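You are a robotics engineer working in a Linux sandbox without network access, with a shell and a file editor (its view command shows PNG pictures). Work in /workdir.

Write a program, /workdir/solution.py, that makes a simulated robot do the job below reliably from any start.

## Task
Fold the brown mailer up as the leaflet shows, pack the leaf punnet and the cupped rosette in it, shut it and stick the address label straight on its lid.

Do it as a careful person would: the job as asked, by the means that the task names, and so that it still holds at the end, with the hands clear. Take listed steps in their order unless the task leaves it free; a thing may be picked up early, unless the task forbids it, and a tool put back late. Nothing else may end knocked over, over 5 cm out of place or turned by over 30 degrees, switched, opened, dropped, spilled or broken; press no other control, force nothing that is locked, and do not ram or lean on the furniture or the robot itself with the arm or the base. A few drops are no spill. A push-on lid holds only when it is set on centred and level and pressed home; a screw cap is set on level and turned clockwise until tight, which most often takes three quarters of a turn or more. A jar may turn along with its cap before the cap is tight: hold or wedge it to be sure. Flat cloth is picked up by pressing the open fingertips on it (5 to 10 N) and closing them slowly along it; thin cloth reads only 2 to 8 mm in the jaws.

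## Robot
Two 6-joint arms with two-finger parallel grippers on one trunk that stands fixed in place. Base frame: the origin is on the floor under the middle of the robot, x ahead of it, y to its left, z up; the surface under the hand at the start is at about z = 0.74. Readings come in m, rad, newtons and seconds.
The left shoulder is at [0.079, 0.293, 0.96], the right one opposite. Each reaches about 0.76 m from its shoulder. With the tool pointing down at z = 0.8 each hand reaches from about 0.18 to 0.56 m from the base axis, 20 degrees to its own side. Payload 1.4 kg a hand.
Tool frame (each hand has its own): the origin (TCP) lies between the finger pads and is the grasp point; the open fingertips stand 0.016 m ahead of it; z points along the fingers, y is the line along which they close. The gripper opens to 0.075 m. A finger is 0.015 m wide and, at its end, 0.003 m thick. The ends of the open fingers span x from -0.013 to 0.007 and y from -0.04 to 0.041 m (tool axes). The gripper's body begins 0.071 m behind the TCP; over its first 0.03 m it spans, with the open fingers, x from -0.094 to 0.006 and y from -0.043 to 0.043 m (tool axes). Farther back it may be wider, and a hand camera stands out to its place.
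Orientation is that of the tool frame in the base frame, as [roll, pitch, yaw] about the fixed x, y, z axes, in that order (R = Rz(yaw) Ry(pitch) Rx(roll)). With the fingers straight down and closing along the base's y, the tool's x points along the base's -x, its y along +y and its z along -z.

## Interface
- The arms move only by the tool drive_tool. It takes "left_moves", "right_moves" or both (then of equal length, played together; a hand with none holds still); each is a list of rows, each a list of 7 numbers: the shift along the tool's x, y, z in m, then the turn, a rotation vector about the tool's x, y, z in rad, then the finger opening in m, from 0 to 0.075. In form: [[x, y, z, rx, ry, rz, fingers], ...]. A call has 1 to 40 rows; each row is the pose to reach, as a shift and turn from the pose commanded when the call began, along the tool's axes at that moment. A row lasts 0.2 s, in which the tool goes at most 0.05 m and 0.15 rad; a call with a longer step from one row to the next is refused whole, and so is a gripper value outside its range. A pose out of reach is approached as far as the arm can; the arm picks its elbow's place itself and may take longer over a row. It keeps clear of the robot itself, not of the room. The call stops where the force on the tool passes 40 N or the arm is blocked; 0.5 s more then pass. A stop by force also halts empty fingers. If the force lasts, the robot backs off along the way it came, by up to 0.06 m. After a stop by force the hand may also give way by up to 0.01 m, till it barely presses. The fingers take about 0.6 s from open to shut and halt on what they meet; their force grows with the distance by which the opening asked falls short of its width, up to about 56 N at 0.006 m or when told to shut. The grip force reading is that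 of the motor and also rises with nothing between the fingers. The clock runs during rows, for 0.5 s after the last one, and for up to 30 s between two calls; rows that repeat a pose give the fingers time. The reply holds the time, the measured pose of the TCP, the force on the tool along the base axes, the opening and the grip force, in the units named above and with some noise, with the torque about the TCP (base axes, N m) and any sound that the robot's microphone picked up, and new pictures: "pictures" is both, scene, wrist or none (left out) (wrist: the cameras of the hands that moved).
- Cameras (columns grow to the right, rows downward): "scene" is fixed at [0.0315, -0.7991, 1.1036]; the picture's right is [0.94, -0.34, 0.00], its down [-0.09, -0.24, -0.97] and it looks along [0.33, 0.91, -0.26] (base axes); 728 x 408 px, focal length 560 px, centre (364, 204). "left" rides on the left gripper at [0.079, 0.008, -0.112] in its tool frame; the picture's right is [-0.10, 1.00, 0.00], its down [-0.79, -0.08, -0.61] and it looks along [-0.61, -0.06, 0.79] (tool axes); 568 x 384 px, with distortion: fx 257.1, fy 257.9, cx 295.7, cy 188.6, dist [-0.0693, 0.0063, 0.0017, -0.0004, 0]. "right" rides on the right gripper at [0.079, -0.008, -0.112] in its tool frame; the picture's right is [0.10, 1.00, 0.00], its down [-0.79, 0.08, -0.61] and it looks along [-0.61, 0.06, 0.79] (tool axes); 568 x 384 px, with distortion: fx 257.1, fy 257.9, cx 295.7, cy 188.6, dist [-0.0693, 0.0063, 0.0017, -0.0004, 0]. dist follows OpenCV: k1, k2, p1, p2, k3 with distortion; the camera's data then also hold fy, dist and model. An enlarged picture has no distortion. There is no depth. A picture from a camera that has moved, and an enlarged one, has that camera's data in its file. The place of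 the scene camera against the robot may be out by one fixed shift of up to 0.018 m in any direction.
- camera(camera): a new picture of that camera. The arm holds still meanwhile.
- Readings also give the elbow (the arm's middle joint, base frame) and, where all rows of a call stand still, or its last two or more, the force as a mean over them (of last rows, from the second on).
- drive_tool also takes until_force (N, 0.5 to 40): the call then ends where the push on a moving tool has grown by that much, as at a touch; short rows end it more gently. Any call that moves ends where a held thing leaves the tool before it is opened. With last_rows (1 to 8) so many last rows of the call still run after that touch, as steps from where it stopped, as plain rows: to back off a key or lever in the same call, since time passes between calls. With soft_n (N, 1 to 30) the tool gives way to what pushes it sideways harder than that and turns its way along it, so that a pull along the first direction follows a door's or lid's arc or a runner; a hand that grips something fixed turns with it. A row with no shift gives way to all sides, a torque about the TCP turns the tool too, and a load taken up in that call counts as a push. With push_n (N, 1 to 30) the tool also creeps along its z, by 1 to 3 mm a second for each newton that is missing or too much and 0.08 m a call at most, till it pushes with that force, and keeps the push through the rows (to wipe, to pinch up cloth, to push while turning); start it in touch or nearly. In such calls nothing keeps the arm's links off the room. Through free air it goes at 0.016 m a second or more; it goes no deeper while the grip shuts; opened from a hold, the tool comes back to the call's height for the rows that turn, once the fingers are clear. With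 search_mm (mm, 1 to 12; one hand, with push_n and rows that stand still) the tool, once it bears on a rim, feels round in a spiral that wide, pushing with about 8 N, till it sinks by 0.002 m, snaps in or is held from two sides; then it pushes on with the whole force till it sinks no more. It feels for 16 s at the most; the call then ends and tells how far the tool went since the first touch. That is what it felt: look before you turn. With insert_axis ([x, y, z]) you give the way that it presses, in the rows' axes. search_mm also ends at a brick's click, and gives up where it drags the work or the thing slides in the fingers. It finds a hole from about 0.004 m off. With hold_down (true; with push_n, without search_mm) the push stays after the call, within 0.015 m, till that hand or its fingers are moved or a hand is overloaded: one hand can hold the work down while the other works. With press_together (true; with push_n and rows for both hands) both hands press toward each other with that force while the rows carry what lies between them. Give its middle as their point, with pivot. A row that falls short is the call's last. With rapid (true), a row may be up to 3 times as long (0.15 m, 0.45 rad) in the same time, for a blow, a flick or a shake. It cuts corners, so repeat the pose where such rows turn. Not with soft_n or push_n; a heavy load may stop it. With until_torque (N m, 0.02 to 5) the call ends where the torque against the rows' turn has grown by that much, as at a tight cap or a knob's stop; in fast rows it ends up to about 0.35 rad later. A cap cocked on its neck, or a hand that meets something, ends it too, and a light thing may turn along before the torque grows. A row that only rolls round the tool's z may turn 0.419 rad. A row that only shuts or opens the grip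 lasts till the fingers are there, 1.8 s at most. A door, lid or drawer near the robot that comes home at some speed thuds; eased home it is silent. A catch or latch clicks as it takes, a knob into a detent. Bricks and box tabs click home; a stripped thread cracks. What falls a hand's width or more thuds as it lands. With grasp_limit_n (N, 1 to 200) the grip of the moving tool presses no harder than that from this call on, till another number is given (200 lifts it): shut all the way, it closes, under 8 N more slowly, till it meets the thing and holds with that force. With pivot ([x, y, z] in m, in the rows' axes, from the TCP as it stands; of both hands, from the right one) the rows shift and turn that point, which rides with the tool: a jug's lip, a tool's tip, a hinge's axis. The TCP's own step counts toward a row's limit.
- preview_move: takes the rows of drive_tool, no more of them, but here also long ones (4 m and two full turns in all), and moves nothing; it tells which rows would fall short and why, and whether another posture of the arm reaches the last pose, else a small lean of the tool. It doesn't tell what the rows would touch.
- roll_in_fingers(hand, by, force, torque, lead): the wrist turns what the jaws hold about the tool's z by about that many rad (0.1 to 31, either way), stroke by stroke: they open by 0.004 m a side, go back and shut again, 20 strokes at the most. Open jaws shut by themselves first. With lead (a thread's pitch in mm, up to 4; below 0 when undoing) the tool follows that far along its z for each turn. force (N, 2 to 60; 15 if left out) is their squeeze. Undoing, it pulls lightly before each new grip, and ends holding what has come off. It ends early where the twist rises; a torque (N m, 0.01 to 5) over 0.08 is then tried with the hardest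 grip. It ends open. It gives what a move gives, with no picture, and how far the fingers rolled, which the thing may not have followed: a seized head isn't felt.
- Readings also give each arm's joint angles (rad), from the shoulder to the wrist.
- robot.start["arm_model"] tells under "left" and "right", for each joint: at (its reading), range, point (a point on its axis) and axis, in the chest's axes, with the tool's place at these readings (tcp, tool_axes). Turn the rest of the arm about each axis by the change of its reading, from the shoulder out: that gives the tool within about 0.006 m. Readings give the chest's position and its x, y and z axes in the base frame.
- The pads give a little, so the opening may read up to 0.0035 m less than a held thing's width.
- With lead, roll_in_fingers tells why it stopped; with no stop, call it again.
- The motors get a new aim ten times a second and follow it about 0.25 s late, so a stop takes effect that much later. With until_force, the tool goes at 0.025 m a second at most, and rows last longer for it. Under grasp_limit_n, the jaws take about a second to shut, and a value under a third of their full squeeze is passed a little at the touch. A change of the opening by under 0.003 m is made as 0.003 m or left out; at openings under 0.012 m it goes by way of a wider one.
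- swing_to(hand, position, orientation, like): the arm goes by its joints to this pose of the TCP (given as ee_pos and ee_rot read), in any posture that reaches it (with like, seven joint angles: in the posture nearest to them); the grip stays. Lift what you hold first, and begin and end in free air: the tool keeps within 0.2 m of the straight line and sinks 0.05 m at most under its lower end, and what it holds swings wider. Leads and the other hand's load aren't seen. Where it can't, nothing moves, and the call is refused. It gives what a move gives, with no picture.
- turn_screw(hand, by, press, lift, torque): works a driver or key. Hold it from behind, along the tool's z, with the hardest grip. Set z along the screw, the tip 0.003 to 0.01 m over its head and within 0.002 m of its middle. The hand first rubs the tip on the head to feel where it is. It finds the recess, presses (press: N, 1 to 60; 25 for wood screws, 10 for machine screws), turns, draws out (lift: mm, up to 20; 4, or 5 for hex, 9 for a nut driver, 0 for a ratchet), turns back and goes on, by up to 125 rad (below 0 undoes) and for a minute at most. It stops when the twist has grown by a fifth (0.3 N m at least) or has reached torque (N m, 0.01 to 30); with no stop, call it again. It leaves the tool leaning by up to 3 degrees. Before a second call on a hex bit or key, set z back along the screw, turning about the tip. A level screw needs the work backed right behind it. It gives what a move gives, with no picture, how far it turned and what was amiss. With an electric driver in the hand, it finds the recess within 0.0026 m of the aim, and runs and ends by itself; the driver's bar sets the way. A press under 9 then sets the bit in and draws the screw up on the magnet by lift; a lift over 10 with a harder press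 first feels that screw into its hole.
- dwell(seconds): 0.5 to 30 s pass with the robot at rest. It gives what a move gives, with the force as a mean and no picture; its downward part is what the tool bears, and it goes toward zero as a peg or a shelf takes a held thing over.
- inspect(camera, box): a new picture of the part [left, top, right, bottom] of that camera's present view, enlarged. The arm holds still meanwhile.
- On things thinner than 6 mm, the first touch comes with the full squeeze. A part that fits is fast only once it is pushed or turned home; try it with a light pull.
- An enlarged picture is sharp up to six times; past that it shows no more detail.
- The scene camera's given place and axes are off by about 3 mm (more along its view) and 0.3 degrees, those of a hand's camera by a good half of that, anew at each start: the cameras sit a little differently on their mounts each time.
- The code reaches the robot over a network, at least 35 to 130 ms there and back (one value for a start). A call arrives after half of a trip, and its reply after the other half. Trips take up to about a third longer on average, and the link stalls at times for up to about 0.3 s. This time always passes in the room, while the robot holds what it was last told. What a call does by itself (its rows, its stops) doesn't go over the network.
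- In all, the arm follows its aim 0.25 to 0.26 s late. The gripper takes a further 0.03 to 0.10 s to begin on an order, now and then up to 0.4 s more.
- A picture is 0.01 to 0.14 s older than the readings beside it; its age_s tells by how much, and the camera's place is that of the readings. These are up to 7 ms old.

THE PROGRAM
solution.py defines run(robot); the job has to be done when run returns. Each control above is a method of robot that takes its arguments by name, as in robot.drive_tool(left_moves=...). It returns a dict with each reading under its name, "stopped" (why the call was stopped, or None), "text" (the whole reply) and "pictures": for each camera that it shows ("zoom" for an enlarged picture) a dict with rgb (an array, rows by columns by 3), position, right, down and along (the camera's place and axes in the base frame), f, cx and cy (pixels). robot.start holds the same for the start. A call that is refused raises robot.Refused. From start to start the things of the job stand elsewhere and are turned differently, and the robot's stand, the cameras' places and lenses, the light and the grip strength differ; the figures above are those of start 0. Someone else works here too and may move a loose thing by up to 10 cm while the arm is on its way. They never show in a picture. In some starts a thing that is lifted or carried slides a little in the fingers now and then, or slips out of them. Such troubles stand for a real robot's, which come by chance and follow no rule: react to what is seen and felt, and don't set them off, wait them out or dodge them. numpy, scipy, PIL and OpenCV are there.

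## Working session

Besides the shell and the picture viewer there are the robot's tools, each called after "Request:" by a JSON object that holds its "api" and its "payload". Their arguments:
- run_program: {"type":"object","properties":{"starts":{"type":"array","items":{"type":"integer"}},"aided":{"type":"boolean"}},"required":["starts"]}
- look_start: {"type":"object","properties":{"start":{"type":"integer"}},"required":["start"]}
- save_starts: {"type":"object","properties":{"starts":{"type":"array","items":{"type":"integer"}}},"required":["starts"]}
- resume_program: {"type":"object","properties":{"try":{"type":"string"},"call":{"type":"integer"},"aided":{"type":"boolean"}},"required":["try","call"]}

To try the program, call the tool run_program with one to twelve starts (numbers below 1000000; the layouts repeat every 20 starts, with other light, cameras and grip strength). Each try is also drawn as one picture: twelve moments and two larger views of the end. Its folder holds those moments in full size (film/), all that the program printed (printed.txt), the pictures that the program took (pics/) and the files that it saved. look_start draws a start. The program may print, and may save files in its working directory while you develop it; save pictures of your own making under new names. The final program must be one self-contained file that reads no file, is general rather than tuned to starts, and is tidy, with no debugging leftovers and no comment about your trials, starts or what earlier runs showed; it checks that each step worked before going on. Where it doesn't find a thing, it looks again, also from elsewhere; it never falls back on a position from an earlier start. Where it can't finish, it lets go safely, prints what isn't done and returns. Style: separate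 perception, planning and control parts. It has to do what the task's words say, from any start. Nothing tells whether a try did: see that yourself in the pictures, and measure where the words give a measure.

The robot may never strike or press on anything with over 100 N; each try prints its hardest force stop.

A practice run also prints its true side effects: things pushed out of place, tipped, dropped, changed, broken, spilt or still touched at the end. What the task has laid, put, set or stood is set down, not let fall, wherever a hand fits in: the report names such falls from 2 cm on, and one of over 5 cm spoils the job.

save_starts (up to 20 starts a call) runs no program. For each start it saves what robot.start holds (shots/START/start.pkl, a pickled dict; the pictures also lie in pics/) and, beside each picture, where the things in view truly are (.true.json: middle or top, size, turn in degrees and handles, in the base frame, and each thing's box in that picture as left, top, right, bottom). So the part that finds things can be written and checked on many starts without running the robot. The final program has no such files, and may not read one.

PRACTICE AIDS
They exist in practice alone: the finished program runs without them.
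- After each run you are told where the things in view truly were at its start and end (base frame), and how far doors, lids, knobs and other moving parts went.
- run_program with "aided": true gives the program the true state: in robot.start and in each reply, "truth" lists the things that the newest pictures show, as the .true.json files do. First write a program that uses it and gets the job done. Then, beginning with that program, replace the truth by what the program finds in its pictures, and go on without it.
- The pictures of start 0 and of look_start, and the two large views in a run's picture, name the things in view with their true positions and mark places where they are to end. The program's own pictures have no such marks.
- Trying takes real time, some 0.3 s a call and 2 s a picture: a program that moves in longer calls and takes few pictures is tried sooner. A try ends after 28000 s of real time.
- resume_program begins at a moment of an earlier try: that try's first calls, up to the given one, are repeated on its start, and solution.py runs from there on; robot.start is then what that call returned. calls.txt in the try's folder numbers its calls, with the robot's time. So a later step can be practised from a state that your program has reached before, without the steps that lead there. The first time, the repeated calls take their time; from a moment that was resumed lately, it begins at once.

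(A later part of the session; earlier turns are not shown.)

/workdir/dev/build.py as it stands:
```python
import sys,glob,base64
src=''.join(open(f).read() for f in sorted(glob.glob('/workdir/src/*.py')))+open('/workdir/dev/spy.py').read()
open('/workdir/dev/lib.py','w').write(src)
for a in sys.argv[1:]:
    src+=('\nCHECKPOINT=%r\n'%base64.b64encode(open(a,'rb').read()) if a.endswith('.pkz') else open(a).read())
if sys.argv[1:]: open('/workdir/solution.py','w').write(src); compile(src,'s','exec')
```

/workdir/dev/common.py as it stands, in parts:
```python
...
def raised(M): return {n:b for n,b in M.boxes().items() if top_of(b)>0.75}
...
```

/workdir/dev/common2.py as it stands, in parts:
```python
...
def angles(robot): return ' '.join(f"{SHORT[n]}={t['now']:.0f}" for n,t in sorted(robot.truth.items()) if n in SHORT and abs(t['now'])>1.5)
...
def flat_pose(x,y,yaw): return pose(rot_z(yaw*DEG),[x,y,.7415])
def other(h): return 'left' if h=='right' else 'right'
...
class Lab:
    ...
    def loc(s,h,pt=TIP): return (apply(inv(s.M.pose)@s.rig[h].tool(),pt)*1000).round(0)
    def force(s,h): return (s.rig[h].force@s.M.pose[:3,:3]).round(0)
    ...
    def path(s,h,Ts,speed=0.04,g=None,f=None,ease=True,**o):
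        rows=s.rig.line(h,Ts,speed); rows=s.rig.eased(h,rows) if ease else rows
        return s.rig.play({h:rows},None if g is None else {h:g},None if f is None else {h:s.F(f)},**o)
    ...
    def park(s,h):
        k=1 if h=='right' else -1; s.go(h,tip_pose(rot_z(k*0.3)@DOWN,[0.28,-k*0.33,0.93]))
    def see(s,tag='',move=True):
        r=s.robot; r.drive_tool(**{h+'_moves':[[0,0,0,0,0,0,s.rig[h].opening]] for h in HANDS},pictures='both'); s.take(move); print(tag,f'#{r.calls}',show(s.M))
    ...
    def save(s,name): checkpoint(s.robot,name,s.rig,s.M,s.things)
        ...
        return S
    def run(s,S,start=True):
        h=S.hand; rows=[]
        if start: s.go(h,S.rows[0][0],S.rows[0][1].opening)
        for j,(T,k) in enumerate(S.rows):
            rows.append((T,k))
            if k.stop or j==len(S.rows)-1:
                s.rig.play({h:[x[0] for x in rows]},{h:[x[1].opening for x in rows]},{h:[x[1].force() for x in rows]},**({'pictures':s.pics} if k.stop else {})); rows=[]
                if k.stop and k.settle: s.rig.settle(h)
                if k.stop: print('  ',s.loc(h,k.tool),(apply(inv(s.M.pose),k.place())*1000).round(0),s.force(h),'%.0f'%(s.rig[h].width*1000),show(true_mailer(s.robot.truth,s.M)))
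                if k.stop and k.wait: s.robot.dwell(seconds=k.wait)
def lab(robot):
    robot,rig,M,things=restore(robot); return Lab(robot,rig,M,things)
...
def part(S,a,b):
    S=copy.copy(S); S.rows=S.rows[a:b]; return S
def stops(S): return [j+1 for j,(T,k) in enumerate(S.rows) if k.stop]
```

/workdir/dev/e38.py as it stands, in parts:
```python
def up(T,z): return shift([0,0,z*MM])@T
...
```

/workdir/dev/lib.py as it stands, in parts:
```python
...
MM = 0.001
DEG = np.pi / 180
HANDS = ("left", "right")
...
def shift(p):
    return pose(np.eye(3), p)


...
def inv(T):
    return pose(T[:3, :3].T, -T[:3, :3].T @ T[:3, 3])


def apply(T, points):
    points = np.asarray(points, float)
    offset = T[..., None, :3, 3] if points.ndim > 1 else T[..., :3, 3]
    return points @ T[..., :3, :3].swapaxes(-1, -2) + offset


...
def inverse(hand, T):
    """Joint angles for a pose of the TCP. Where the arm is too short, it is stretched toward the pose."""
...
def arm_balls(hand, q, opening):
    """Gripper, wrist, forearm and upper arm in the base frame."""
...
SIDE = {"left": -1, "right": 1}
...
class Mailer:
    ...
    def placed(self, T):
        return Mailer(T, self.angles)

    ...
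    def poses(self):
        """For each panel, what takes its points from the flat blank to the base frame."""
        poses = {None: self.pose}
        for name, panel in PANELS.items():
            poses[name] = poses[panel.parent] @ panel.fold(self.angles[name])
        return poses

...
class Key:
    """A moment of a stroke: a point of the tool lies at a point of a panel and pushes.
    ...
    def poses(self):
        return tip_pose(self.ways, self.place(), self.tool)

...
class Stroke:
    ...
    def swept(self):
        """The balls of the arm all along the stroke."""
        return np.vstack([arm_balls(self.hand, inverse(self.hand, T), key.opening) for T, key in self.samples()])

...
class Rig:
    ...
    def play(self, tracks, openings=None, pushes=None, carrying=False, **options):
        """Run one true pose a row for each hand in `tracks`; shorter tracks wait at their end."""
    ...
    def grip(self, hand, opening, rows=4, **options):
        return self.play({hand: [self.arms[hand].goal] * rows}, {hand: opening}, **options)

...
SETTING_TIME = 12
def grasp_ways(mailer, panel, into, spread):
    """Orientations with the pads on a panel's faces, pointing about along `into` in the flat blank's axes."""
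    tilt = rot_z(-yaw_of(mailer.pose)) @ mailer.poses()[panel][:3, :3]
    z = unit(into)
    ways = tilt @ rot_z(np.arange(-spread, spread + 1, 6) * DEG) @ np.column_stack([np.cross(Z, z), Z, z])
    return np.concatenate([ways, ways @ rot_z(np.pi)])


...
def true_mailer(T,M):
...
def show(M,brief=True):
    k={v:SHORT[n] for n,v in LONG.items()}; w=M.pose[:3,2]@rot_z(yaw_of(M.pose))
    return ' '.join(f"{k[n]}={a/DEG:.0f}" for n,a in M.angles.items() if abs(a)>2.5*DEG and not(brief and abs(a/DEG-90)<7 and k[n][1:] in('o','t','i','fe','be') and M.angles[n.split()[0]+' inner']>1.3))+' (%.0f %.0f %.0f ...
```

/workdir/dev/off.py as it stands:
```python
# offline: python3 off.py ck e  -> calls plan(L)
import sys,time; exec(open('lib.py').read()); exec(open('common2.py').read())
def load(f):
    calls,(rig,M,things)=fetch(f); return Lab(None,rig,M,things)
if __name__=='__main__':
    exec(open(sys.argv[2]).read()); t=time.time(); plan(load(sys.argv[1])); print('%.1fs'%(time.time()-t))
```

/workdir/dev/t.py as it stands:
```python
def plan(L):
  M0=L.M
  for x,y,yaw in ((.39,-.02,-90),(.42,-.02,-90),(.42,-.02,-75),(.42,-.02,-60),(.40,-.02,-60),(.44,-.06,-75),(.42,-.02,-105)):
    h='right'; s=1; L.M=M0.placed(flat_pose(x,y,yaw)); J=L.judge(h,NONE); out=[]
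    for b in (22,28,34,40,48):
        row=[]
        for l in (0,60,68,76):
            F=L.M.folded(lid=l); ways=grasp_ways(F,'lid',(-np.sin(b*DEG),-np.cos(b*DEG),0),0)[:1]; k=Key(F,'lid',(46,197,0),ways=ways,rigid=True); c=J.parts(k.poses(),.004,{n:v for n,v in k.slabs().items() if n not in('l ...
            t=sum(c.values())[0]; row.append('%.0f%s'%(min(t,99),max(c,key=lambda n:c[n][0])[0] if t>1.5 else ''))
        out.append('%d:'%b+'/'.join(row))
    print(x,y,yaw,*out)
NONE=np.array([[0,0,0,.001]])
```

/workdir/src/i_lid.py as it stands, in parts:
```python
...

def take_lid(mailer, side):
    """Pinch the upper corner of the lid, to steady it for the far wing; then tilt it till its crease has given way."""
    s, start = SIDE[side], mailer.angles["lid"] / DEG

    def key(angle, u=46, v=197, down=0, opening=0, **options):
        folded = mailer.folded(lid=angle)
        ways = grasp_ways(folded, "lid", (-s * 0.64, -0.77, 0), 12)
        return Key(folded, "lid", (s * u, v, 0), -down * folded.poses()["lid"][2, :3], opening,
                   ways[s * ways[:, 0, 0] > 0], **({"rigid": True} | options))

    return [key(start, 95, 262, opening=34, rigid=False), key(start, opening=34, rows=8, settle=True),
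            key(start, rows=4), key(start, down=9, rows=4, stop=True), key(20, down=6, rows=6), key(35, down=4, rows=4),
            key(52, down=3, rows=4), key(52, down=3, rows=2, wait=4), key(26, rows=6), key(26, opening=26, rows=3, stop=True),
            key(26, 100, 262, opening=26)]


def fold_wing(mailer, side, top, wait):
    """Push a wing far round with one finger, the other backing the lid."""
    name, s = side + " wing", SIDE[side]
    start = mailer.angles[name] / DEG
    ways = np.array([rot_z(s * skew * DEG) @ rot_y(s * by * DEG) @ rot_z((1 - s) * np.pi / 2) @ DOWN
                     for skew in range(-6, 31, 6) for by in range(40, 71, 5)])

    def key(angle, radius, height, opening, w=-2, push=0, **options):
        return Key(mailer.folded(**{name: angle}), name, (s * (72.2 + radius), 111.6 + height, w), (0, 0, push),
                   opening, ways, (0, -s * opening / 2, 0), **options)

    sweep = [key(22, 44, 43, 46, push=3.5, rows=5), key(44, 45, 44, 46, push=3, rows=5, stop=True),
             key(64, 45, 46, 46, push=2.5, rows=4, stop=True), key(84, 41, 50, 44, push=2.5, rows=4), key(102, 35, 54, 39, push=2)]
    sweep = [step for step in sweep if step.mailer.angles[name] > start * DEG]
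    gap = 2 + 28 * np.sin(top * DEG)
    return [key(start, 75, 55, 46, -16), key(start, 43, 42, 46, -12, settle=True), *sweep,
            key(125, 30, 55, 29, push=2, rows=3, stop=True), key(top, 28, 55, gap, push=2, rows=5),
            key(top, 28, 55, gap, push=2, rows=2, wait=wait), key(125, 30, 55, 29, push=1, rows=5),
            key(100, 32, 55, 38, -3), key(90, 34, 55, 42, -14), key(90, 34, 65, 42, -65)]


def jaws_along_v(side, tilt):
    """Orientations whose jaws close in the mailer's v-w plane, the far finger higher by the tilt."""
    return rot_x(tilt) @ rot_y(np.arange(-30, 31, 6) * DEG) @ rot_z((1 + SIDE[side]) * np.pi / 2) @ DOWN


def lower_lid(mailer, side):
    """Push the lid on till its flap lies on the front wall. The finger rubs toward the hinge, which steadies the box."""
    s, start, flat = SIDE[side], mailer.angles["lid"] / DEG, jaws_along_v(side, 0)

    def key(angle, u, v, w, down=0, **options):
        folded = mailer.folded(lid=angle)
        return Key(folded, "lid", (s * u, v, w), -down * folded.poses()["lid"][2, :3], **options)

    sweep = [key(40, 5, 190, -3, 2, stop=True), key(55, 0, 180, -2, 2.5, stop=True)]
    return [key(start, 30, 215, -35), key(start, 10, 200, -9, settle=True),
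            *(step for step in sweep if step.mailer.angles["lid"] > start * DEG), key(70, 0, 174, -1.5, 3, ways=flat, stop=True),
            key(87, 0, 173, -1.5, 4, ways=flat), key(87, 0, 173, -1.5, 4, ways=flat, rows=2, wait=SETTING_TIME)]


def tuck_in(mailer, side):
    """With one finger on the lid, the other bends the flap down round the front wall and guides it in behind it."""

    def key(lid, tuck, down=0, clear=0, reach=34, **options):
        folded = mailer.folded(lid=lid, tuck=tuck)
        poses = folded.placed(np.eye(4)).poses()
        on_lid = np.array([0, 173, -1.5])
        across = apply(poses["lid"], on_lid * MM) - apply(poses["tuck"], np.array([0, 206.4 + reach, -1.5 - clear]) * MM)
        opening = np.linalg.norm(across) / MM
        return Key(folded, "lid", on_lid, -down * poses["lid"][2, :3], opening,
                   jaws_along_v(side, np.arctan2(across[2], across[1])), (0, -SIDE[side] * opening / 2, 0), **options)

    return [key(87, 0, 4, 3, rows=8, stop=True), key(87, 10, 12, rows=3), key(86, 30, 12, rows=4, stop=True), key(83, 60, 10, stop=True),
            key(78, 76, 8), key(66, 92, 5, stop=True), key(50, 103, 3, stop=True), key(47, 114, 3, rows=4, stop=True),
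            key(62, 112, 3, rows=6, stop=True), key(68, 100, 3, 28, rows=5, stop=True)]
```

```bash
cd /workdir && python3 - <<'E'
s=open('src/i_lid.py').read()
a=s.index('def take_lid'); b=s.index('def fold_wing')
s=s[:a]+'''LID_TILT = 60


def take_lid(mailer, side, tilting):
    """Pinch the upper corner of the lid, to steady it for the far wing; then perhaps tilt it for the other hand."""
    s, start = SIDE[side], mailer.angles["lid"] / DEG

    def key(angle, u=48, v=197, down=0, opening=0, **options):
        folded = mailer.folded(lid=angle)
        ways = grasp_ways(folded, "lid", (-s * 0.56, -0.83, 0), 18)
        return Key(folded, "lid", (s * u, v, 0), -down * folded.poses()["lid"][2, :3], opening,
                   ways[s * ways[:, 0, 0] > 0], **({"rigid": True} | options))

    hold = [key(start, 90, 266, opening=34, rigid=False), key(start, opening=34, rows=8, settle=True),
            key(start, rows=4), key(start, down=9, rows=4, stop=True)]
    return hold + [key(20, down=6, rows=6), key(40, down=4, rows=6), key(LID_TILT, down=3, rows=6, stop=True)] * tilting


'''+s[b:]
a=s.index('def lower_lid'); b=s.index('def tuck_in')
s=s[:a]+'''def lower_lid(mailer, side):
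    """Take the tilted lid over and push it on till its flap lies on the front wall."""
    s, start, flat = SIDE[side], mailer.angles["lid"] / DEG, jaws_along_v(side, 0)

    def key(angle, u, v, w, down=0, **options):
        folded = mailer.folded(lid=angle)
        return Key(folded, "lid", (s * u, v, w), -down * folded.poses()["lid"][2, :3], **options)

    return [key(start, 35, 180, -40), key(start, 22, 173, -9, settle=True), key(start + 2, 20, 173, -1.5, 2, rows=3, stop=True),
            key(74, 20, 173, -1.5, 3, stop=True),
            key(87, 20, 173, -1.5, 4, ways=flat), key(87, 20, 173, -1.5, 4, ways=flat, rows=2, wait=SETTING_TIME)]


'''+s[b:]
s=s.replace("on_lid = np.array([0, 173, -1.5])","on_lid = np.array([20 * SIDE[side], 173, -1.5])").replace("np.array([0, 206.4 + reach, -1.5 - clear])","np.array([on_lid[0], 206.4 + reach, -1.5 - clear])")
open('src/i_lid.py','w').write(s)
E
cat > dev/e39.py <<'E'
def after(S,keys):
    T,k=S.rows[-1]; k=copy.copy(k); k.ways=T[None,:3,:3]; k.stop=False; k.wait=0; k.settle=False; k.rigid=False; return [k]+keys
def release(L,h):
    L.rig.play({h:[L.rig[h].goal]*3},None,{h:[0,0,0]}); L.rig.grip(h,.026); L.path(h,[L.rig[h].goal@shift([0,0,-.08])])
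def plan(L):
  for x in (.39,.42):
   for yaw in (-100,-90,-80):
    for h in HANDS:
     print(x,yaw,h)
     L.M=L.M.placed(flat_pose(x,-.02,yaw)); o=other(h); L.M=L.M.folded(**{o+' wing':90,h+' wing':90,'lid':0})
     H=L.plan(o,take_lid(L.M,o,True),NONE); b=arm_balls(o,inverse(o,H.rows[-1][0]),0); M=L.M.folded(lid=60); K=lower_lid(M,h); L.plan(h,K[:3],b)
     if x<.4: L.plan(h,K+tuck_in(M,h),NONE)
E
cd dev && python3 build.py && cat e38.py e39.py > t.py && python3 off.py ../runs/077_start1/ck_wings.pkz t.py; ls ../runs | tail -3
```

```text
0.39 -100 left
 plan 4.5 38 rows (180,359,16) (180,359,16) (180,359,16) (181,321,20) (185,295,39) (189,288,61) {}
 plan 0.1 8 rows (165,190,13) (165,190,13) (165,190,13) (165,190,13) (165,190,13) (165,190,13) {}
 plan 1.9 52 rows (0,190,13) (0,185,12) (0,144,8) (1,298,21) (0,292,15) (1,312,17) {}
0.39 -100 right
 plan 7.1 42 rows (359,180,52) (359,180,52) (359,180,52) (351,193,53) (339,206,61) (328,214,72) {}
 plan 0.0 8 rows (59,180,0) (59,180,0) (59,180,0) (59,180,0) (59,180,0) (59,180,0) {}
 plan 1.5 52 rows (180,275,9) (180,306,5) (179,38,7) (178,241,21) (179,247,15) (179,245,14) {}
0.39 -90 left
 plan 6.0 40 rows (180,359,28) (180,359,28) (180,359,28) (184,331,32) (191,308,49) (196,301,63) {}
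 plan 0.1 8 rows (360,190,13) (360,190,13) (360,190,13) (360,190,13) (360,190,13) (360,190,13) {}
 plan 1.6 52 rows (360,190,13) (0,185,12) (0,158,12) (0,281,19) (0,270,14) (360,270,13) {}
0.39 -90 right
 plan 5.7 40 rows (359,180,34) (359,180,34) (359,180,34) (354,203,37) (346,224,52) (339,232,65) {}
 plan 0.1 8 rows (29,180,0) (29,180,0) (29,180,0) (29,180,0) (29,180,0) (29,180,0) {}
 plan 1.7 52 rows (180,275,9) (180,306,5) (179,38,7) (178,241,21) (179,247,15) (179,245,14) {}
0.39 -80 left
 plan 7.8 43 rows (180,359,52) (180,359,52) (180,359,52) (189,344,54) (201,332,62) (211,325,72) {}
 plan 0.1 8 rows (344,190,13) (344,190,13) (344,190,13) (344,190,13) (344,190,13) (344,190,13) {}
 plan 1.4 52 rows (0,190,13) (0,185,12) (0,158,12) (0,281,19) (360,270,14) (360,270,13) {}
0.39 -80 right
 plan 4.5 38 rows (359,180,22) (359,180,22) (359,180,22) (357,209,25) (352,235,42) (347,245,62) {}
 plan 0.1 8 rows (14,180,0) (14,180,0) (14,180,0) (14,180,0) (14,180,0) (14,180,0) {}
 plan 1.9 51 rows (180,275,9) (180,180,0) (180,90,4) (176,230,29) (177,229,21) (177,215,22) {}
0.42 -100 left
 plan 5.2 39 rows (180,359,28) (180,359,28) (180,359,28) (183,336,30) (190,309,47) (196,301,63) {}
 plan 0.1 8 rows (165,190,13) (165,190,13) (165,190,13) (165,190,13) (165,190,13) (165,190,13) {}
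0.42 -100 right
 plan 10.2 42 rows (359,180,52) (359,180,52) (359,180,52) (351,193,53) (339,206,61) (328,214,72) {'stretch': 2.3}
 plan 0.1 8 rows (60,275,9) (60,275,9) (60,275,9) (60,275,9) (60,275,9) (60,275,9) {}
0.42 -90 left
 plan 6.5 42 rows (180,359,40) (180,359,40) (180,359,40) (186,340,42) (195,322,54) (203,314,67) {}
 plan 0.1 8 rows (150,190,13) (150,190,13) (150,190,13) (150,190,13) (150,190,13) (150,190,13) {}
0.42 -90 right
 plan 6.0 40 rows (359,180,46) (359,180,46) (359,180,46) (352,195,48) (342,211,57) (332,219,69) {}
 plan 0.1 8 rows (180,327,14) (180,327,14) (180,327,14) (180,327,14) (180,327,14) (180,327,14) {}
0.42 -80 left
 plan 11.3 43 rows (180,359,52) (180,359,52) (180,359,52) (189,344,54) (200,333,61) (211,325,72) {'joints': 1.5, 'stretch': 2.2}
 plan 0.1 8 rows (300,190,13) (300,190,13) (300,190,13) (300,190,13) (300,190,13) (300,190,13) {}
0.42 -80 right
 plan 5.0 38 rows (359,180,34) (359,180,34) (359,180,34) (355,198,36) (348,221,48) (339,232,65) {}
 plan 0.1 8 rows (165,327,14) (165,327,14) (165,327,14) (165,327,14) (165,327,14) (165,327,14) {}
6.4s
075_start1
076_start1
077_start1
```

```bash
cd /workdir/dev && cat >> e39.py <<'E'
def run(robot):
    L=lab(robot); L.see('x'); L.pics='scene'; h,o='left','right'
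    L.rig.play({o:[L.rig[o].goal]*3},None,{o:[0,0,0]}); L.rig.grip(o,.03); L.see('open')
    H=L.plan(o,take_lid(L.M,o,True),NONE); n=stops(H); L.run(part(H,n[0]-1,None),False); L.see('tilted')
    K=lower_lid(L.M,h); S=L.plan(h,K[:3]); L.run(S); L.see('relay'); release(L,o); L.see('released'); L.park(o); L.save('relay')
    S=L.plan(h,after(S,K[3:])); L.run(S,False); L.see('lid'); L.save('lid')
    if L.M.angles['lid']<1.3: return
    L.run(L.plan(h,after(S,tuck_in(L.M,h))),False); L.save('in')
E
python3 build.py ../runs/077_start1/ck_wings.pkz common2.py e38.py e39.py
```

```text
(no output)
```

Request:
{"api": "resume_program", "payload": {"try": "077_start1", "call": 382, "aided": true}}

```text
start 1: the program ran to its end; ended at 1018 s after 39 calls; force stops 0; side effects: post box lid is still touched; picture: runs/078_start1/film.png
truly, at the start (base frame, m): brown mailer middle [0.282, -0.097, 0.741], turned -84.0 degrees; leaf punnet middle [0.357, 0.23, 0.76], turned -59.0 degrees; brown mailer inside top [0.286, -0.096, 0.743], turned -84.0 degrees; cupped rosette middle [0.442, 0.282, 0.763], turned -59.0 degrees; address label middle [0.419, -0.427, 0.815], turned -106.0 degrees; brown mailer right back ear middle [0.371, -0.189, 0.741], turned to 0.0 degrees (shut 90.0, open 0.0); brown mailer right outer wall middle [0.294, -0.211, 0.741], turned to -0.0 degrees (shut 90.0, open 0.0); brown mailer left inner wall middle [0.264, 0.086, 0.741], turned to -0.0 degrees (shut 90.0, open 0.0); brown mailer right wall top middle [0.298, -0.246, 0.741], turned to -0.0 degrees (shut 90.0, open 0.0); brown mailer left wall top middle [0.267, 0.052, 0.741], turned to -0.0 degrees (shut 90.0, open 0.0); brown mailer back wall middle [0.363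, -0.088, 0.741], turned to -0.0 degrees (shut 90.0, open 0.0); brown mailer right inner wall middle [0.301, -0.28, 0.741], turned to -0.0 degrees (shut 90.0, open 0.0); brown mailer right lid wing middle [0.45, -0.175, 0.741], turned to 0.0 degrees (shut 90.0, open 0.0); brown mailer left outer wall middle [0.271, 0.018, 0.741], turned to -0.0 degrees (shut 90.0, open 0.0); brown mailer left back ear middle [0.351, 0.012, 0.741], turned to 0.0 degrees (shut 90.0, open 0.0); brown mailer right front ear middle [0.214, -0.206, 0.741], turned to -0.0 degrees (shut 90.0, open 0.0)
truly, at the end (base frame, m): address label middle [0.419, -0.427, 0.815], turned -106.0 degrees; brown mailer lid middle [0.359, -0.003, 0.805], turned to 88.0 degrees (shut 90.0, open 0.0); brown mailer back wall middle [0.407, 0.002, 0.773], turned to 91.2 degrees (shut 90.0, open 0.0); brown mailer front wall middle [0.31, -0.008, 0.773], turned to 90.5 degrees (shut 90.0, open 0.0); brown mailer left wall top middle [0.351, 0.077, 0.805], turned to 88.6 degrees (shut 90.0, open 0.0); brown mailer left lid wing middle [0.352, 0.068, 0.782], turned to 91.7 degrees (shut 90.0, open 0.0); brown mailer tuck flap middle [0.284, -0.01, 0.807], turned to -1.3 degrees (shut 90.0, open 0.0); brown mailer right wall top middle [0.366, -0.083, 0.804], turned to 94.4 degrees (shut 90.0, open 0.0); brown mailer right lid wing middle [0.365, -0.072, 0.782], turned to 96.4 degrees (shut 90.0, open 0.0); brown mailer right inner wall middle [0.366, -0.079, 0.773], turned to 84.9 degrees (shut 90.0, open 0.0); brown mailer left outer wall middle [0.351, 0.08, 0.773], turned to 89.6 degrees (shut 90.0, open 0.0); brown mailer right outer wall middle [0.366, -0.086, 0.773], turned to 89.6 degrees (shut 90.0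, open 0.0); label feeder middle [0.464, -0.439, 0.777], turned -106.0 degrees; small brown potting board middle [0.4, 0.257, 0.746], turned -59.0 degrees; mailer leaflet middle [0.705, -0.034, 0.873], turned -87.0 degrees
truly, parts that move: brown mailer right back ear turns from 90 (shut) to 0 (open) degrees: 0 at the start, 0 to 89.4 on the way, 89.4 at the end; brown mailer right outer wall turns from 90 (shut) to 0 (open) degrees: -0 at the start, -0 to 89.6 on the way, 89.6 at the end; brown mailer left inner wall turns from 90 (shut) to 0 (open) degrees: -0 at the start, -0 to 90.7 on the way, 90.7 at the end; brown mailer right wall top turns from 90 (shut) to 0 (open) degrees: -0 at the start, -0 to 94.5 on the way, 94.4 at the end; brown mailer left wall top turns from 90 (shut) to 0 (open) degrees: -0 at the start, -0 to 88.7 on the way, 88.6 at the end; brown mailer back wall turns from 90 (shut) to 0 (open) degrees: -0 at the start, -0 to 91.2 on the way, 91.2 at the end; brown mailer right inner wall turns from 90 (shut) to 0 (open) degrees: -0 at the start, -0 to 84.9 on the way, 84.9 at the end; brown mailer right lid wing turns from 90 (shut) to 0 (open) degrees: 0 at the start, 0 to 161.4 on the way, 96.4 at the end
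x #383 F=90 B=90 lw=92 rw=97 (404 -25 1 -99.8)
open #386 F=90 B=90 lw=92 rw=97 (405 -25 0 -99.7)
 plan 5.0 39 rows (179,0,22) (179,0,22) (179,0,22) (182,330,25) (188,302,44) (192,294,62) {}
   [ 46.  49. 149.] [ 48.  49. 148.] [ 1. -3.  0.] 34 F=90 B=90 lw=92 rw=97 (405 -25 0 -99.7)
   [ 44.  49. 149.] [ 48.  49. 148.] [ 1. -2.  8.] 2 F=90 B=90 lw=92 rw=97 (407 -26 1 -99.3)
   [ 45. -28. 106.] [ 48. -25. 105.] [-0.  0.  5.] 2 F=90 B=91 L=60 lw=92 rw=97 (407 -26 0 -98.6)
tilted #394 F=90 B=91 L=60 lw=92 rw=97 (407 -26 0 -98.6)
 plan 0.1 8 rows (165,190,13) (165,190,13) (165,190,13) (165,190,13) (165,190,13) (165,190,13) {}
   [-22.  -1. 100.] [-22.  -2. 100.] [ 0. -3.  1.] 0 F=90 B=91 L=60 lw=92 rw=97 (407 -26 0 -98.6)
   [-20.  -7.  93.] [-20.  -6.  92.] [-0.  3.  5.] 0 F=90 B=91 L=60 lw=92 rw=97 (407 -26 0 -98.6)
relay #402 F=90 B=91 L=60 lw=92 rw=97 (407 -26 -0 -98.6)
released #406 F=90 B=91 L=61 lw=92 rw=97 (407 -27 0 -98.5)
checkpoint relay call 409
 plan 7.7 33 rows (164,189,13) (132,189,13) (100,189,13) (61,186,13) (28,182,12) (359,179,11) {}
   [-17.  -9.  79.] [-21. -11.  80.] [-1. -3.  3.] 0 F=90 B=91 L=75 lw=92 rw=96 (404 -24 0 -98.6)
   [-15. -20.  66.] [-21. -13.  66.] [2. 2. 4.] 0 F=90 B=91 L=88 lw=92 rw=96 (404 -23 0 -98.5)
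lid #413 F=90 B=91 L=88 lw=92 rw=96 (404 -23 0 -98.6)
checkpoint lid call 413
 plan 1.7 39 rows (359,179,11) (0,150,7) (0,296,13) (1,296,20) (2,298,25) (1,310,18) {}
   [-19. -11.  66.] [-20. -14.  66.] [0. 2. 1.] 68 F=90 B=91 L=86 lw=92 rw=96 (365 -6 0 -88.9)
   [-16. -14.  80.] [-20. -14.  67.] [ 1.  2. 17.] 67 F=90 B=91 L=88 lw=92 rw=96 (365 -6 0 -88.9)
   [-16. -22.  91.] [-20. -13.  70.] [ 2. -2. 22.] 61 F=90 B=91 L=88 lw=92 rw=96 (365 -6 0 -89.0)
   [-20. -15.  86.] [-20.  -8.  88.] [-1. -3.  7.] 48 F=91 B=90 L=89 lw=92 rw=96 (381 -8 0 -92.3)
   [-19.   0.  97.] [-20.   1. 102.] [-2. -2.  0.] 44 F=91 B=91 L=74 lw=92 rw=96 (385 -9 -0 -92.3)
   [-20.  -4.  94.] [-20.   3. 105.] [2. 3. 1.] 38 F=91 B=91 L=75 lw=92 rw=96 (385 -9 0 -92.3)
   [-18. -12.  88.] [-20.  -6.  92.] [-1. -1.  3.] 38 F=91 B=91 L=88 lw=92 rw=96 (385 -9 0 -92.3)
   [-18.  -6.  87.] [-20.  -9.  86.] [-0. -0.  1.] 70 F=90 B=91 L=88 lw=92 rw=96 (359 -3 0 -84.8)
checkpoint in call 421
```

```bash
cd /workdir && python3 - <<'E'
s=open('src/i_lid.py').read()
s=s.replace("    return [key(87, 0, 4, 3, rows=8, stop=True), key(87, 10, 12, rows=3)","    raised = key(87, 0, 4, 12, rows=8, stop=True)\n    shut = Key(raised.mailer, \"lid\", raised.point / MM, raised.push, 1, jaws_along_v(side, -12 * DEG), rows=4)\n    return [shut, raised, key(87, 0, 8, rows=4, stop=True), key(87, 10, 12, rows=3)")
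s=s.replace("key(87, 20, 173, -1.5, 4, ways=flat), key(87, 20, 173, -1.5, 4, ways=flat, rows=2, wait=SETTING_TIME)","key(87, 20, 173, -1.5, 4, ways=flat), key(87, 20, 173, -1.5, 4, ways=flat, rows=2, wait=4)")
open('src/i_lid.py','w').write(s)
E
cd dev && cat > e40.py <<'E'
def here(L,h,key):
    k=copy.copy(key); k.ways=L.rig[h].goal[None,:3,:3]; k.stop=False; k.wait=0; k.settle=False; k.rigid=False; return k
def plan(L):
    h='left'; K=tuck_in(L.M,h); L.plan(h,[here(L,h,lower_lid(L.M,h)[-1])]+K)
    for yaw in (-100,-90,-80):
      for h in HANDS:
        L.M=L.M.placed(flat_pose(.39,-.02,yaw)); L.plan(h,tuck_in(L.M,h),NONE)
def run(robot):
    L=lab(robot); L.see('x'); L.pics='scene'; h,o='left','right'
    L.run(L.plan(h,[here(L,h,lower_lid(L.M,h)[-1])]+tuck_in(L.M,h)),False); L.save('in')
E
python3 build.py && cat e38.py e39.py e40.py > t.py && python3 off.py ../runs/078_start1/ck_lid.pkz t.py; python3 build.py ../runs/078_start1/ck_lid.pkz common2.py e38.py e39.py e40.py
```

```text
 plan 2.4 47 rows (359,179,11) (2,153,25) (0,218,2) (2,294,29) (1,294,19) (1,310,18) {}
 plan 2.0 43 rows (2,154,26) (1,147,21) (0,285,5) (2,297,26) (2,296,22) (1,310,18) {}
 plan 1.5 43 rows (178,44,16) (179,62,13) (179,254,5) (177,242,26) (178,248,22) (179,247,15) {}
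 plan 1.7 43 rows (1,147,21) (1,135,16) (0,285,5) (2,297,26) (1,291,22) (0,292,15) {}
 plan 1.7 43 rows (178,44,16) (179,62,13) (179,216,9) (176,231,29) (177,234,24) (178,229,18) {}
 plan 1.5 43 rows (1,147,21) (1,135,16) (359,230,7) (1,284,24) (0,275,20) (360,270,14) {}
 plan 2.0 42 rows (178,32,21) (178,44,16) (179,216,9) (176,231,29) (177,234,24) (178,229,18) {}
0.9s
```

Request:
{"api": "resume_program", "payload": {"try": "078_start1", "call": 413, "aided": true}}

```text
start 1: the program ran to its end; ended at 1021 s after 10 calls; force stops 0; side effects: post box lid is still touched; post box flap is still touched; picture: runs/079_start1/film.png
truly, at the start (base frame, m): brown mailer middle [0.282, -0.097, 0.741], turned -84.0 degrees; leaf punnet middle [0.357, 0.23, 0.76], turned -59.0 degrees; brown mailer inside top [0.286, -0.096, 0.743], turned -84.0 degrees; cupped rosette middle [0.442, 0.282, 0.763], turned -59.0 degrees; address label middle [0.419, -0.427, 0.815], turned -106.0 degrees; brown mailer right back ear middle [0.371, -0.189, 0.741], turned to 0.0 degrees (shut 90.0, open 0.0); brown mailer right outer wall middle [0.294, -0.211, 0.741], turned to -0.0 degrees (shut 90.0, open 0.0); brown mailer left inner wall middle [0.264, 0.086, 0.741], turned to -0.0 degrees (shut 90.0, open 0.0); brown mailer right wall top middle [0.298, -0.246, 0.741], turned to -0.0 degrees (shut 90.0, open 0.0); brown mailer left wall top middle [0.267, 0.052, 0.741], turned to -0.0 degrees (shut 90.0, open 0.0); brown mailer back wall middle [0.363, -0.088, 0.741], turned to -0.0 degrees (shut 90.0, open 0.0); brown mailer right inner wall middle [0.301, -0.28, 0.741], turned to -0.0 degrees (shut 90.0, open 0.0); brown mailer right lid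 wing middle [0.45, -0.175, 0.741], turned to 0.0 degrees (shut 90.0, open 0.0); brown mailer left outer wall middle [0.271, 0.018, 0.741], turned to -0.0 degrees (shut 90.0, open 0.0); brown mailer left back ear middle [0.351, 0.012, 0.741], turned to 0.0 degrees (shut 90.0, open 0.0); brown mailer right front ear middle [0.214, -0.206, 0.741], turned to -0.0 degrees (shut 90.0, open 0.0)
truly, at the end (base frame, m): leaf punnet middle [0.425, -0.041, 0.765], turned -10.0 degrees; address label middle [0.419, -0.427, 0.815], turned -106.0 degrees; brown mailer tuck flap middle [0.345, -0.002, 0.804], turned to 6.6 degrees (shut 90.0, open 0.0); brown mailer lid middle [0.416, -0.014, 0.822], turned to 82.0 degrees (shut 90.0, open 0.0); brown mailer front wall middle [0.382, -0.008, 0.771], turned to 90.6 degrees (shut 90.0, open 0.0); brown mailer left lid wing middle [0.434, 0.055, 0.799], turned to 91.7 degrees (shut 90.0, open 0.0); brown mailer left wall top middle [0.432, 0.064, 0.817], turned to 88.6 degrees (shut 90.0, open 0.0); brown mailer right lid wing middle [0.409, -0.084, 0.8], turned to 96.4 degrees (shut 90.0, open 0.0); brown mailer right wall top middle [0.404, -0.094, 0.816], turned to 94.4 degrees (shut 90.0, open 0.0); brown mailer left outer wall middle [0.442, 0.066, 0.787], turned to 89.6 degrees (shut 90.0, open 0.0); brown mailer right inner wall middle [0.414, -0.091, 0.787], turned to 85.0 degrees (shut 90.0, open 0.0); brown mailer back wall middle [0.472, -0.024, 0.802], turned to 91.2 degrees (shut 90.0, open 0.0); brown mailer right outer wall middle [0.413, -0.098, 0.787], turned to 89.6 degrees (shut 90.0, open 0.0); label feeder middle [0.464, -0.439, 0.777], turned -106.0 degrees; small brown potting board middle [0.4, 0.257,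 0.746], turned -59.0 degrees; mailer leaflet middle [0.705, -0.034, 0.873], turned -87.0 degrees
truly, parts that move: brown mailer right back ear turns from 90 (shut) to 0 (open) degrees: 0 at the start, 0 to 0 on the way, 0 at the end; brown mailer right outer wall turns from 90 (shut) to 0 (open) degrees: -0 at the start, -0 to 89.6 on the way, 89.6 at the end; brown mailer left inner wall turns from 90 (shut) to 0 (open) degrees: -0 at the start, -0 to 90.7 on the way, 90.7 at the end; brown mailer right wall top turns from 90 (shut) to 0 (open) degrees: -0 at the start, -0 to 94.5 on the way, 94.4 at the end; brown mailer left wall top turns from 90 (shut) to 0 (open) degrees: -0 at the start, -0 to 88.7 on the way, 88.6 at the end; brown mailer back wall turns from 90 (shut) to 0 (open) degrees: -0 at the start, -0 to 91.2 on the way, 91.2 at the end; brown mailer right inner wall turns from 90 (shut) to 0 (open) degrees: -0 at the start, -0 to 85 on the way, 85 at the end; brown mailer right lid wing turns from 90 (shut) to 0 (open) degrees: 0 at the start, 0 to 96.6 on the way, 96.4 at the end
x #414 F=90 B=91 L=88 lw=92 rw=96 (404 -23 0 -98.6)
 plan 2.4 47 rows (359,179,11) (2,153,25) (0,218,2) (2,294,29) (1,294,19) (1,310,18) {}
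   [-21.  -3.  67.] [-20. -14.  66.] [1. 4. 3.] 68 F=90 B=91 L=88 lw=92 rw=96 (418 -14 0 -99.7)
   [-20.  -4.  66.] [-20. -14.  66.] [2. 4. 6.] 68 F=90 B=91 L=88 T=4 lw=92 rw=96 (418 -14 0 -99.7)
   [-20. -14.  70.] [-20. -14.  67.] [ 1.  1. 13.] 66 F=90 B=91 L=88 T=12 lw=92 rw=96 (418 -14 7 -99.7) tilt u0 v-8
   [-21. -25.  72.] [-20. -13.  70.] [ 1. -3. 15.] 60 F=91 B=91 L=87 T=19 lw=92 rw=96 (418 -14 12 -99.0) tilt u0 v-14
   [-20. -16.  74.] [-20.  -8.  88.] [-2. -3.  1.] 49 F=90 B=91 L=88 T=9 lw=92 rw=96 (437 -18 13 -100.0) tilt u-0 v-15
   [-20.   2.  95.] [-20.   1. 102.] [-2. -2.  0.] 46 F=90 B=91 L=79 T=8 lw=92 rw=96 (440 -18 0 -99.9)
   [-21.  -3.  93.] [-20.   3. 105.] [ 2.  3. -1.] 39 F=90 B=91 L=79 T=8 lw=92 rw=96 (439 -18 0 -99.9)
   [-19. -14.  82.] [-20.  -6.  92.] [ 0. -0.  3.] 39 F=91 B=91 L=88 T=9 lw=92 rw=96 (439 -18 3 -99.9) tilt u-0 v-3
   [-20.  -8.  81.] [-20.  -9.  86.] [-1. -1. -0.] 70 F=91 B=91 L=82 T=7 lw=92 rw=96 (437 -18 15 -99.9) tilt u-0 v-18
checkpoint in call 423
```

```bash
cd /workdir
python3 - <<'E'
s=open('src/i_lid.py').read()
a=s.index('def tuck_in')
s=s[:a]+'''def astride_tuck(mailer, side, lid, tuck, down=0, push=0, over_lid=0, over_tuck=0, **options):
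    """One finger lies on or over the lid, and the other on or over its flap."""
    s, folded = SIDE[side], mailer.folded(lid=lid, tuck=tuck)
    poses = folded.placed(np.eye(4)).poses()
    points = {"lid": np.array([20 * s, 173, -1.5 - over_lid]), "tuck": np.array([20 * s, 241, -1.5 - over_tuck])}
    across = apply(poses["lid"], points["lid"] * MM) - apply(poses["tuck"], points["tuck"] * MM)
    opening = np.linalg.norm(across) / MM
    panel, finger = ("tuck", s) if push else ("lid", -s)
    return Key(folded, panel, points[panel], push * Z - down * poses[panel][2, :3], opening,
               jaws_along_v(side, np.arctan2(across[2], across[1])), (0, finger * opening / 2, 0), **options)


def bend_tuck(mailer, side):
    """With one finger holding the lid down, the other bends the flap down round the front wall."""
    key = partial(astride_tuck, mailer, side)
    raised = key(87, 0, 4, over_tuck=12, rows=10, stop=True)
    shut = Key(raised.mailer, "lid", raised.point / MM, raised.push, 1, jaws_along_v(side, -12 * DEG), rows=4)
    return [shut, raised, key(87, 0, 20, rows=4, stop=True), key(87, 12, 26, rows=4, stop=True), key(86, 30, 24, rows=4, stop=True),
            key(83, 60, 16, rows=5, stop=True), key(79, 74, 12, rows=4, stop=True)]


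def back_box(mailer, side):
    """Set a finger behind the back wall, in line with the other hand's."""
    u = -20 * SIDE[side]
    return [Key(mailer, "back", (u, 135, -30)), Key(mailer, "back", (u, 94, -12), settle=True),
            Key(mailer, "back", (u, 94, -3), (0, 0, 1.5), rows=3, stop=True)]


def tuck_in(mailer, side):
    """Push the flap back and up till it clears the front wall, and bring it down behind that."""
    key = partial(astride_tuck, mailer, side, stop=True)
    return [key(78, 78, push=4, over_lid=10, rows=4), key(66, 94, push=4.5, over_lid=14, rows=5), key(52, 106, push=4.5, over_lid=10, rows=5),
            key(42, 122, push=4.5, over_lid=1, rows=6), key(64, 118, down=2, push=3, rows=8), key(68, 100, 3, over_tuck=28, rows=5),
            key(80, 96, 6, over_tuck=34), key(90, 90, 12, over_tuck=36, rows=5)]
'''
open('src/i_lid.py','w').write(s)
s=open('dev/common2.py').read()
s=s.replace("def run(s,S,start=True):\n        h=S.hand; rows=[]","def run(s,S,start=True,braced=False):\n        h=S.hand; rows=[]; o=other(h)")
s=s.replace("s.rig.play({h:[x[0] for x in rows]},{h:[x[1].opening for x in rows]},{h:[x[1].force() for x in rows]},","s.rig.play({h:[x[0] for x in rows]}|({o:[s.rig[o].goal]} if braced else {}),{h:[x[1].opening for x in rows]},{h:[x[1].force() for x in rows],o:[-x[1].force()*[1,1,0] for x in rows]},")
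s=s.replace("show(true_mailer(s.robot.truth,s.M)))","show(true_mailer(s.robot.truth,s.M)),s.loc(o) if braced else '')")
open('dev/common2.py','w').write(s)
E
cd dev && cat > e40.py <<'E'
def here(L,h,key):
    k=copy.copy(key); k.ways=L.rig[h].goal[None,:3,:3]; k.stop=False; k.wait=0; k.settle=False; k.rigid=False; return k
def plan(L):
    for yaw in (-100,-90,-80):
      for h in HANDS:
        L.M=L.M.placed(flat_pose(.39,-.02,yaw)); L.plan(h,bend_tuck(L.M,h),NONE); S=L.plan(h,tuck_in(L.M,h),NONE); L.plan(other(h),back_box(L.M.folded(lid=45,tuck=110),other(h)),S.swept())
def run(robot):
    L=lab(robot); L.see('x'); L.pics='scene'; h,o='left','right'
    K=bend_tuck(L.M,h); S=L.plan(h,[here(L,h,lower_lid(L.M,h)[-1])]+K); L.run(S,False); L.see('bent'); L.save('bent')
    if L.M.angles['tuck']<1: return
    S=L.plan(h,[here(L,h,K[-1])]+tuck_in(L.M,h),NONE); L.run(L.plan(o,back_box(L.M.folded(lid=45,tuck=110),o),S.swept())); L.save('backed')
    L.run(S,False,True); L.save('in')
E
python3 build.py && cat e38.py e39.py e40.py > t.py && python3 off.py ../runs/078_start1/ck_lid.pkz t.py; python3 build.py ../runs/078_start1/ck_lid.pkz common2.py e38.py e39.py e40.py
```

```text
 plan 0.9 32 rows (2,154,26) (2,151,23) (0,151,13) (360,270,4) (1,296,19) (2,294,30) {}
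 plan 2.1 37 rows (7,307,42) (6,308,36) (2,307,23) (5,306,34) (3,316,26) (6,313,36) {}
 plan 12.0 10 rows (29,22,54) (29,22,54) (29,22,54) (29,22,54) (34,22,54) (44,22,54) {'other arm': 6.0}
 plan 0.7 32 rows (178,44,16) (179,54,14) (179,66,7) (180,270,4) (179,262,17) (178,257,28) {}
 plan 1.8 37 rows (176,250,37) (177,251,31) (178,252,19) (177,250,30) (178,248,20) (176,245,30) {}
 plan 314.3 13 rows (300,210,23) (300,204,26) (300,200,29) (300,193,37) (300,186,45) (300,180,58) {'joints': 104.6}
 plan 0.7 32 rows (1,147,21) (1,141,18) (0,143,11) (360,270,4) (1,296,19) (2,294,30) {}
 plan 1.9 37 rows (3,289,37) (2,288,31) (0,276,19) (2,285,29) (1,291,20) (3,294,30) {}
 plan 11.1 10 rows (105,10,60) (105,10,60) (105,10,60) (105,10,60) (105,10,60) (105,10,60) {'stretch': 0.8, 'other arm': 4.6}
 plan 0.7 32 rows (178,44,16) (179,54,14) (179,66,7) (179,215,7) (177,229,22) (175,235,32) {}
 plan 2.0 37 rows (174,241,39) (175,240,33) (178,246,20) (176,243,31) (177,234,23) (175,235,33) {}
 plan 51.4 10 rows (150,168,64) (150,167,62) (150,164,59) (150,161,56) (150,160,55) (150,160,55) {'stretch': 0.7, 'back': 4.1, 'lid': 2.3, 'left outer': 9.8, 'left top': 2.6, 'left inner': 8.8, 'left back ear': 6.6, 'left wing': 1.4, 'other arm': 6.0}
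 plan 0.7 32 rows (1,147,21) (1,141,18) (0,143,11) (359,215,7) (0,277,17) (1,282,28) {}
 plan 1.8 37 rows (1,280,36) (1,277,30) (360,270,19) (1,277,28) (0,273,19) (1,282,28) {}
 plan 218.4 11 rows (360,10,60) (354,13,51) (349,19,43) (344,27,36) (344,20,39) (344,15,43) {'joints': 104.4, 'stretch': 1.5, 'back': 2.9, 'lid': 2.5, 'right outer': 8.5, 'right top': 4.1, 'right inner': 4.3, 'right back ear': 4.4, 'right wing': 1.2, 'other arm': 118.5}
 plan 0.9 32 rows (178,32,21) (178,38,18) (179,36,11) (180,270,4) (178,243,19) (177,245,30) {}
 plan 2.2 37 rows (172,232,42) (173,231,36) (177,232,23) (174,233,34) (176,223,26) (173,226,36) {}
 plan 13.1 11 rows (135,160,55) (135,158,51) (135,155,47) (135,152,44) (149,145,46) (165,140,51) {'stretch': 1.6, 'other arm': 5.3}
10.0s
```

```bash
cd /workdir/dev && cat > t2.py <<'E'
def plan(L):
  for x in (.36,.39):
    for yaw in (-100,-90,-80):
      for h in HANDS:
        o=other(h); L.M=L.M.placed(flat_pose(x,-.02*(1 if h=='left' else -1),yaw)); S=L.plan(h,tuck_in(L.M,h)[:5],NONE,False); print(x,yaw,h,'%.1f'%S.cost,end=''); B=L.plan(o,back_box(L.M.folded(lid=45,tuck=110),o)[1:],S.swept())
        a=arm_balls(o,inverse(o,B.rows[-1][0]),0); b=S.swept(); d=np.linalg.norm(a[:,None,:3]-b[None,:,:3],axis=2)-a[:,3:]-b[:,3]; i,j=np.unravel_index(d.argmin(),d.shape); n=len(a)
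        print('    ',i,j%n,j//n,n,(d.min()*1000).round(),(apply(inv(L.M.pose),a[i,:3])*1000).round(),(apply(inv(L.M.pose),b[j,:3])*1000).round())
E
cat e38.py e39.py e40.py t2.py > t.py && python3 off.py ../runs/078_start1/ck_lid.pkz t.py
```

```text
0.36 -100 left 1.3 plan 1.2 4 rows (29,35,48) (29,35,48) (29,35,48) (29,35,48) (29,35,48) (29,35,48) {'other arm': 0.6}
     75 69 6 84 27.0 [158.  67. 319.] [ 94. -11. 282.]
0.36 -100 right 1.1 plan 208.6 4 rows (180,210,23) (180,210,23) (180,210,23) (180,210,23) (180,210,23) (180,210,23) {'joints': 104.4}
     77 70 6 84 -73.0 [-101.  -31.  308.] [-98. -36. 309.]
0.36 -90 left 1.2 plan 28.5 10 rows (90,10,60) (83,11,59) (69,13,57) (56,16,55) (43,19,54) (29,22,54) {'right outer': 5.5, 'right inner': 4.2, 'right back ear': 3.8, 'other arm': 117.6}
     83 70 4 84 11.0 [199. -60. 342.] [114. -57. 289.]
0.36 -90 right 1.2 plan 47.2 4 rows (165,152,44) (165,152,44) (160,156,47) (160,156,47) (155,158,51) (150,160,55) {'back': 4.1, 'lid': 2.3, 'left outer': 9.8, 'left top': 2.6, 'left inner': 8.8, 'left back ear': 6.6, 'left wing': 1.4, 'other arm': 5.5}
     75 69 6 84 12.0 [-168.   36.  308.] [-102.  -21.  279.]
0.36 -80 left 1.1 plan 208.6 4 rows (0,327,14) (0,327,14) (0,327,14) (0,327,14) (0,327,14) (0,327,14) {'joints': 104.4}
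     77 70 6 84 -51.0 [ 81. -18. 321.] [ 98. -36. 309.]
0.36 -80 right 1.3 plan 1.6 4 rows (165,140,51) (165,140,51) (165,140,51) (165,140,51) (165,140,51) (165,140,51) {'other arm': 0.7}
     83 70 4 84 28.0 [-209.  -24.  344.] [-105.  -50.  294.]
0.39 -100 left 1.3 plan 4.7 5 rows (29,22,54) (29,22,54) (26,25,52) (22,28,50) (18,31,49) (14,35,48) {'other arm': 2.8}
     75 69 6 84 18.0 [164.  50. 312.] [ 91.  -9. 283.]
0.39 -100 right 1.1 plan 208.6 4 rows (180,230,29) (180,230,29) (180,230,29) (180,230,29) (180,230,29) (180,230,29) {'joints': 104.4}
     71 69 7 84 -63.0 [-92. -49. 254.] [-92. -50. 277.]
0.39 -90 left 1.2 plan 8.3 4 rows (90,10,60) (90,10,60) (94,10,60) (94,10,60) (100,10,60) (105,10,60) {'other arm': 4.6}
     75 69 6 84 14.0 [164.  11. 318.] [ 79. -19. 292.]
0.39 -90 right 1.2 plan 6.2 4 rows (89,168,64) (89,168,64) (89,168,64) (89,168,64) (89,168,64) (89,168,64) {'other arm': 2.9}
     75 69 5 84 18.0 [-169.   20.  299.] [-90. -35. 282.]
0.39 -80 left 1.1 plan 208.5 4 rows (0,322,42) (0,322,42) (0,322,42) (0,322,42) (0,322,42) (0,322,42) {'joints': 104.2}
     77 69 8 84 -48.0 [131. -76. 262.] [101. -78. 256.]
0.39 -80 right 1.3 plan 4.5 4 rows (74,168,64) (74,168,64) (74,168,64) (74,168,64) (74,168,64) (74,168,64) {'other arm': 2.6}
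     76 69 6 84 19.0 [-169.   50.  275.] [-91.  -9. 283.]
10.9s
```

```bash
cd /workdir && sed -i 's/rot_y(np.arange(-30, 31, 6) \* DEG) @ rot_z((1 + SIDE\[side\])/rot_y(SIDE[side] * np.arange(20, 39, 6) * DEG) @ rot_z((1 + SIDE[side])/' src/i_lid.py && cd dev && python3 build.py && cat e38.py e39.py e40.py t2.py > t.py && python3 off.py ../runs/078_start1/ck_lid.pkz t.py
```

```text
0.36 -100 left 2.1 plan 0.2 4 rows (165,27,36) (165,27,36) (165,27,36) (165,27,36) (165,27,36) (165,27,36) {}
     57 10 6 84 41.0 [  6.  58. 145.] [-16.   2. 140.]
0.36 -100 right 1.5 plan 0.5 4 rows (75,172,48) (75,172,48) (75,172,48) (75,172,48) (75,172,48) (75,172,48) {}
     28 22 6 84 52.0 [-17.  60.  92.] [ 22.   8. 113.]
0.36 -90 left 1.8 plan 0.2 4 rows (14,27,36) (14,27,36) (14,27,36) (14,27,36) (14,27,36) (14,27,36) {}
     68 15 6 84 44.0 [-13.  67. 204.] [-25.  -4. 186.]
0.36 -90 right 1.8 plan 0.3 4 rows (59,165,36) (59,165,36) (59,165,36) (59,165,36) (59,165,36) (59,165,36) {}
     48 32 6 84 41.0 [-13.  57. 140.] [ 12.   2. 140.]
0.36 -80 left 1.5 plan 0.9 4 rows (119,2,50) (119,2,50) (119,5,53) (119,5,53) (119,8,57) (119,10,60) {}
     5 0 6 84 59.0 [14. 59. 74.] [-22.   8. 113.]
0.36 -80 right 2.1 plan 0.2 4 rows (59,165,36) (59,165,36) (59,165,36) (59,165,36) (59,165,36) (59,165,36) {}
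     48 32 6 84 43.0 [-13.  57. 140.] [ 16.   2. 140.]
0.39 -100 left 2.1 plan 0.3 4 rows (75,15,43) (75,15,43) (75,15,43) (75,15,43) (75,15,43) (75,15,43) {}
     68 21 2 84 35.0 [ 67.  -4. 167.] [ 35. -51. 191.]
0.39 -100 right 1.5 plan 1.7 4 rows (59,185,41) (59,185,41) (64,180,43) (64,180,43) (69,176,45) (74,172,48) {'stretch': 0.8}
     28 22 6 84 52.0 [-17.  60.  92.] [ 22.   8. 113.]
0.39 -90 left 1.8 plan 0.6 4 rows (105,10,60) (105,10,60) (105,10,60) (105,10,60) (105,10,60) (105,10,60) {}
     5 0 6 84 61.0 [13. 61. 73.] [-22.   8. 113.]
0.39 -90 right 1.8 plan 0.5 4 rows (75,172,48) (75,172,48) (75,172,48) (75,172,48) (75,172,48) (75,172,48) {}
     28 22 6 84 52.0 [-17.  60.  92.] [ 22.   8. 113.]
0.39 -80 left 1.5 plan 1.8 4 rows (119,355,39) (119,355,39) (115,358,42) (115,358,42) (110,1,46) (105,2,50) {'back': 0.7}
     58 10 6 84 51.0 [ 35.  52. 129.] [-12.   2. 140.]
0.39 -80 right 2.1 plan 0.2 4 rows (90,165,36) (90,165,36) (90,165,36) (90,165,36) (90,165,36) (90,165,36) {}
     68 43 2 84 34.0 [-69. -10. 162.] [-35. -51. 191.]
12.8s
```

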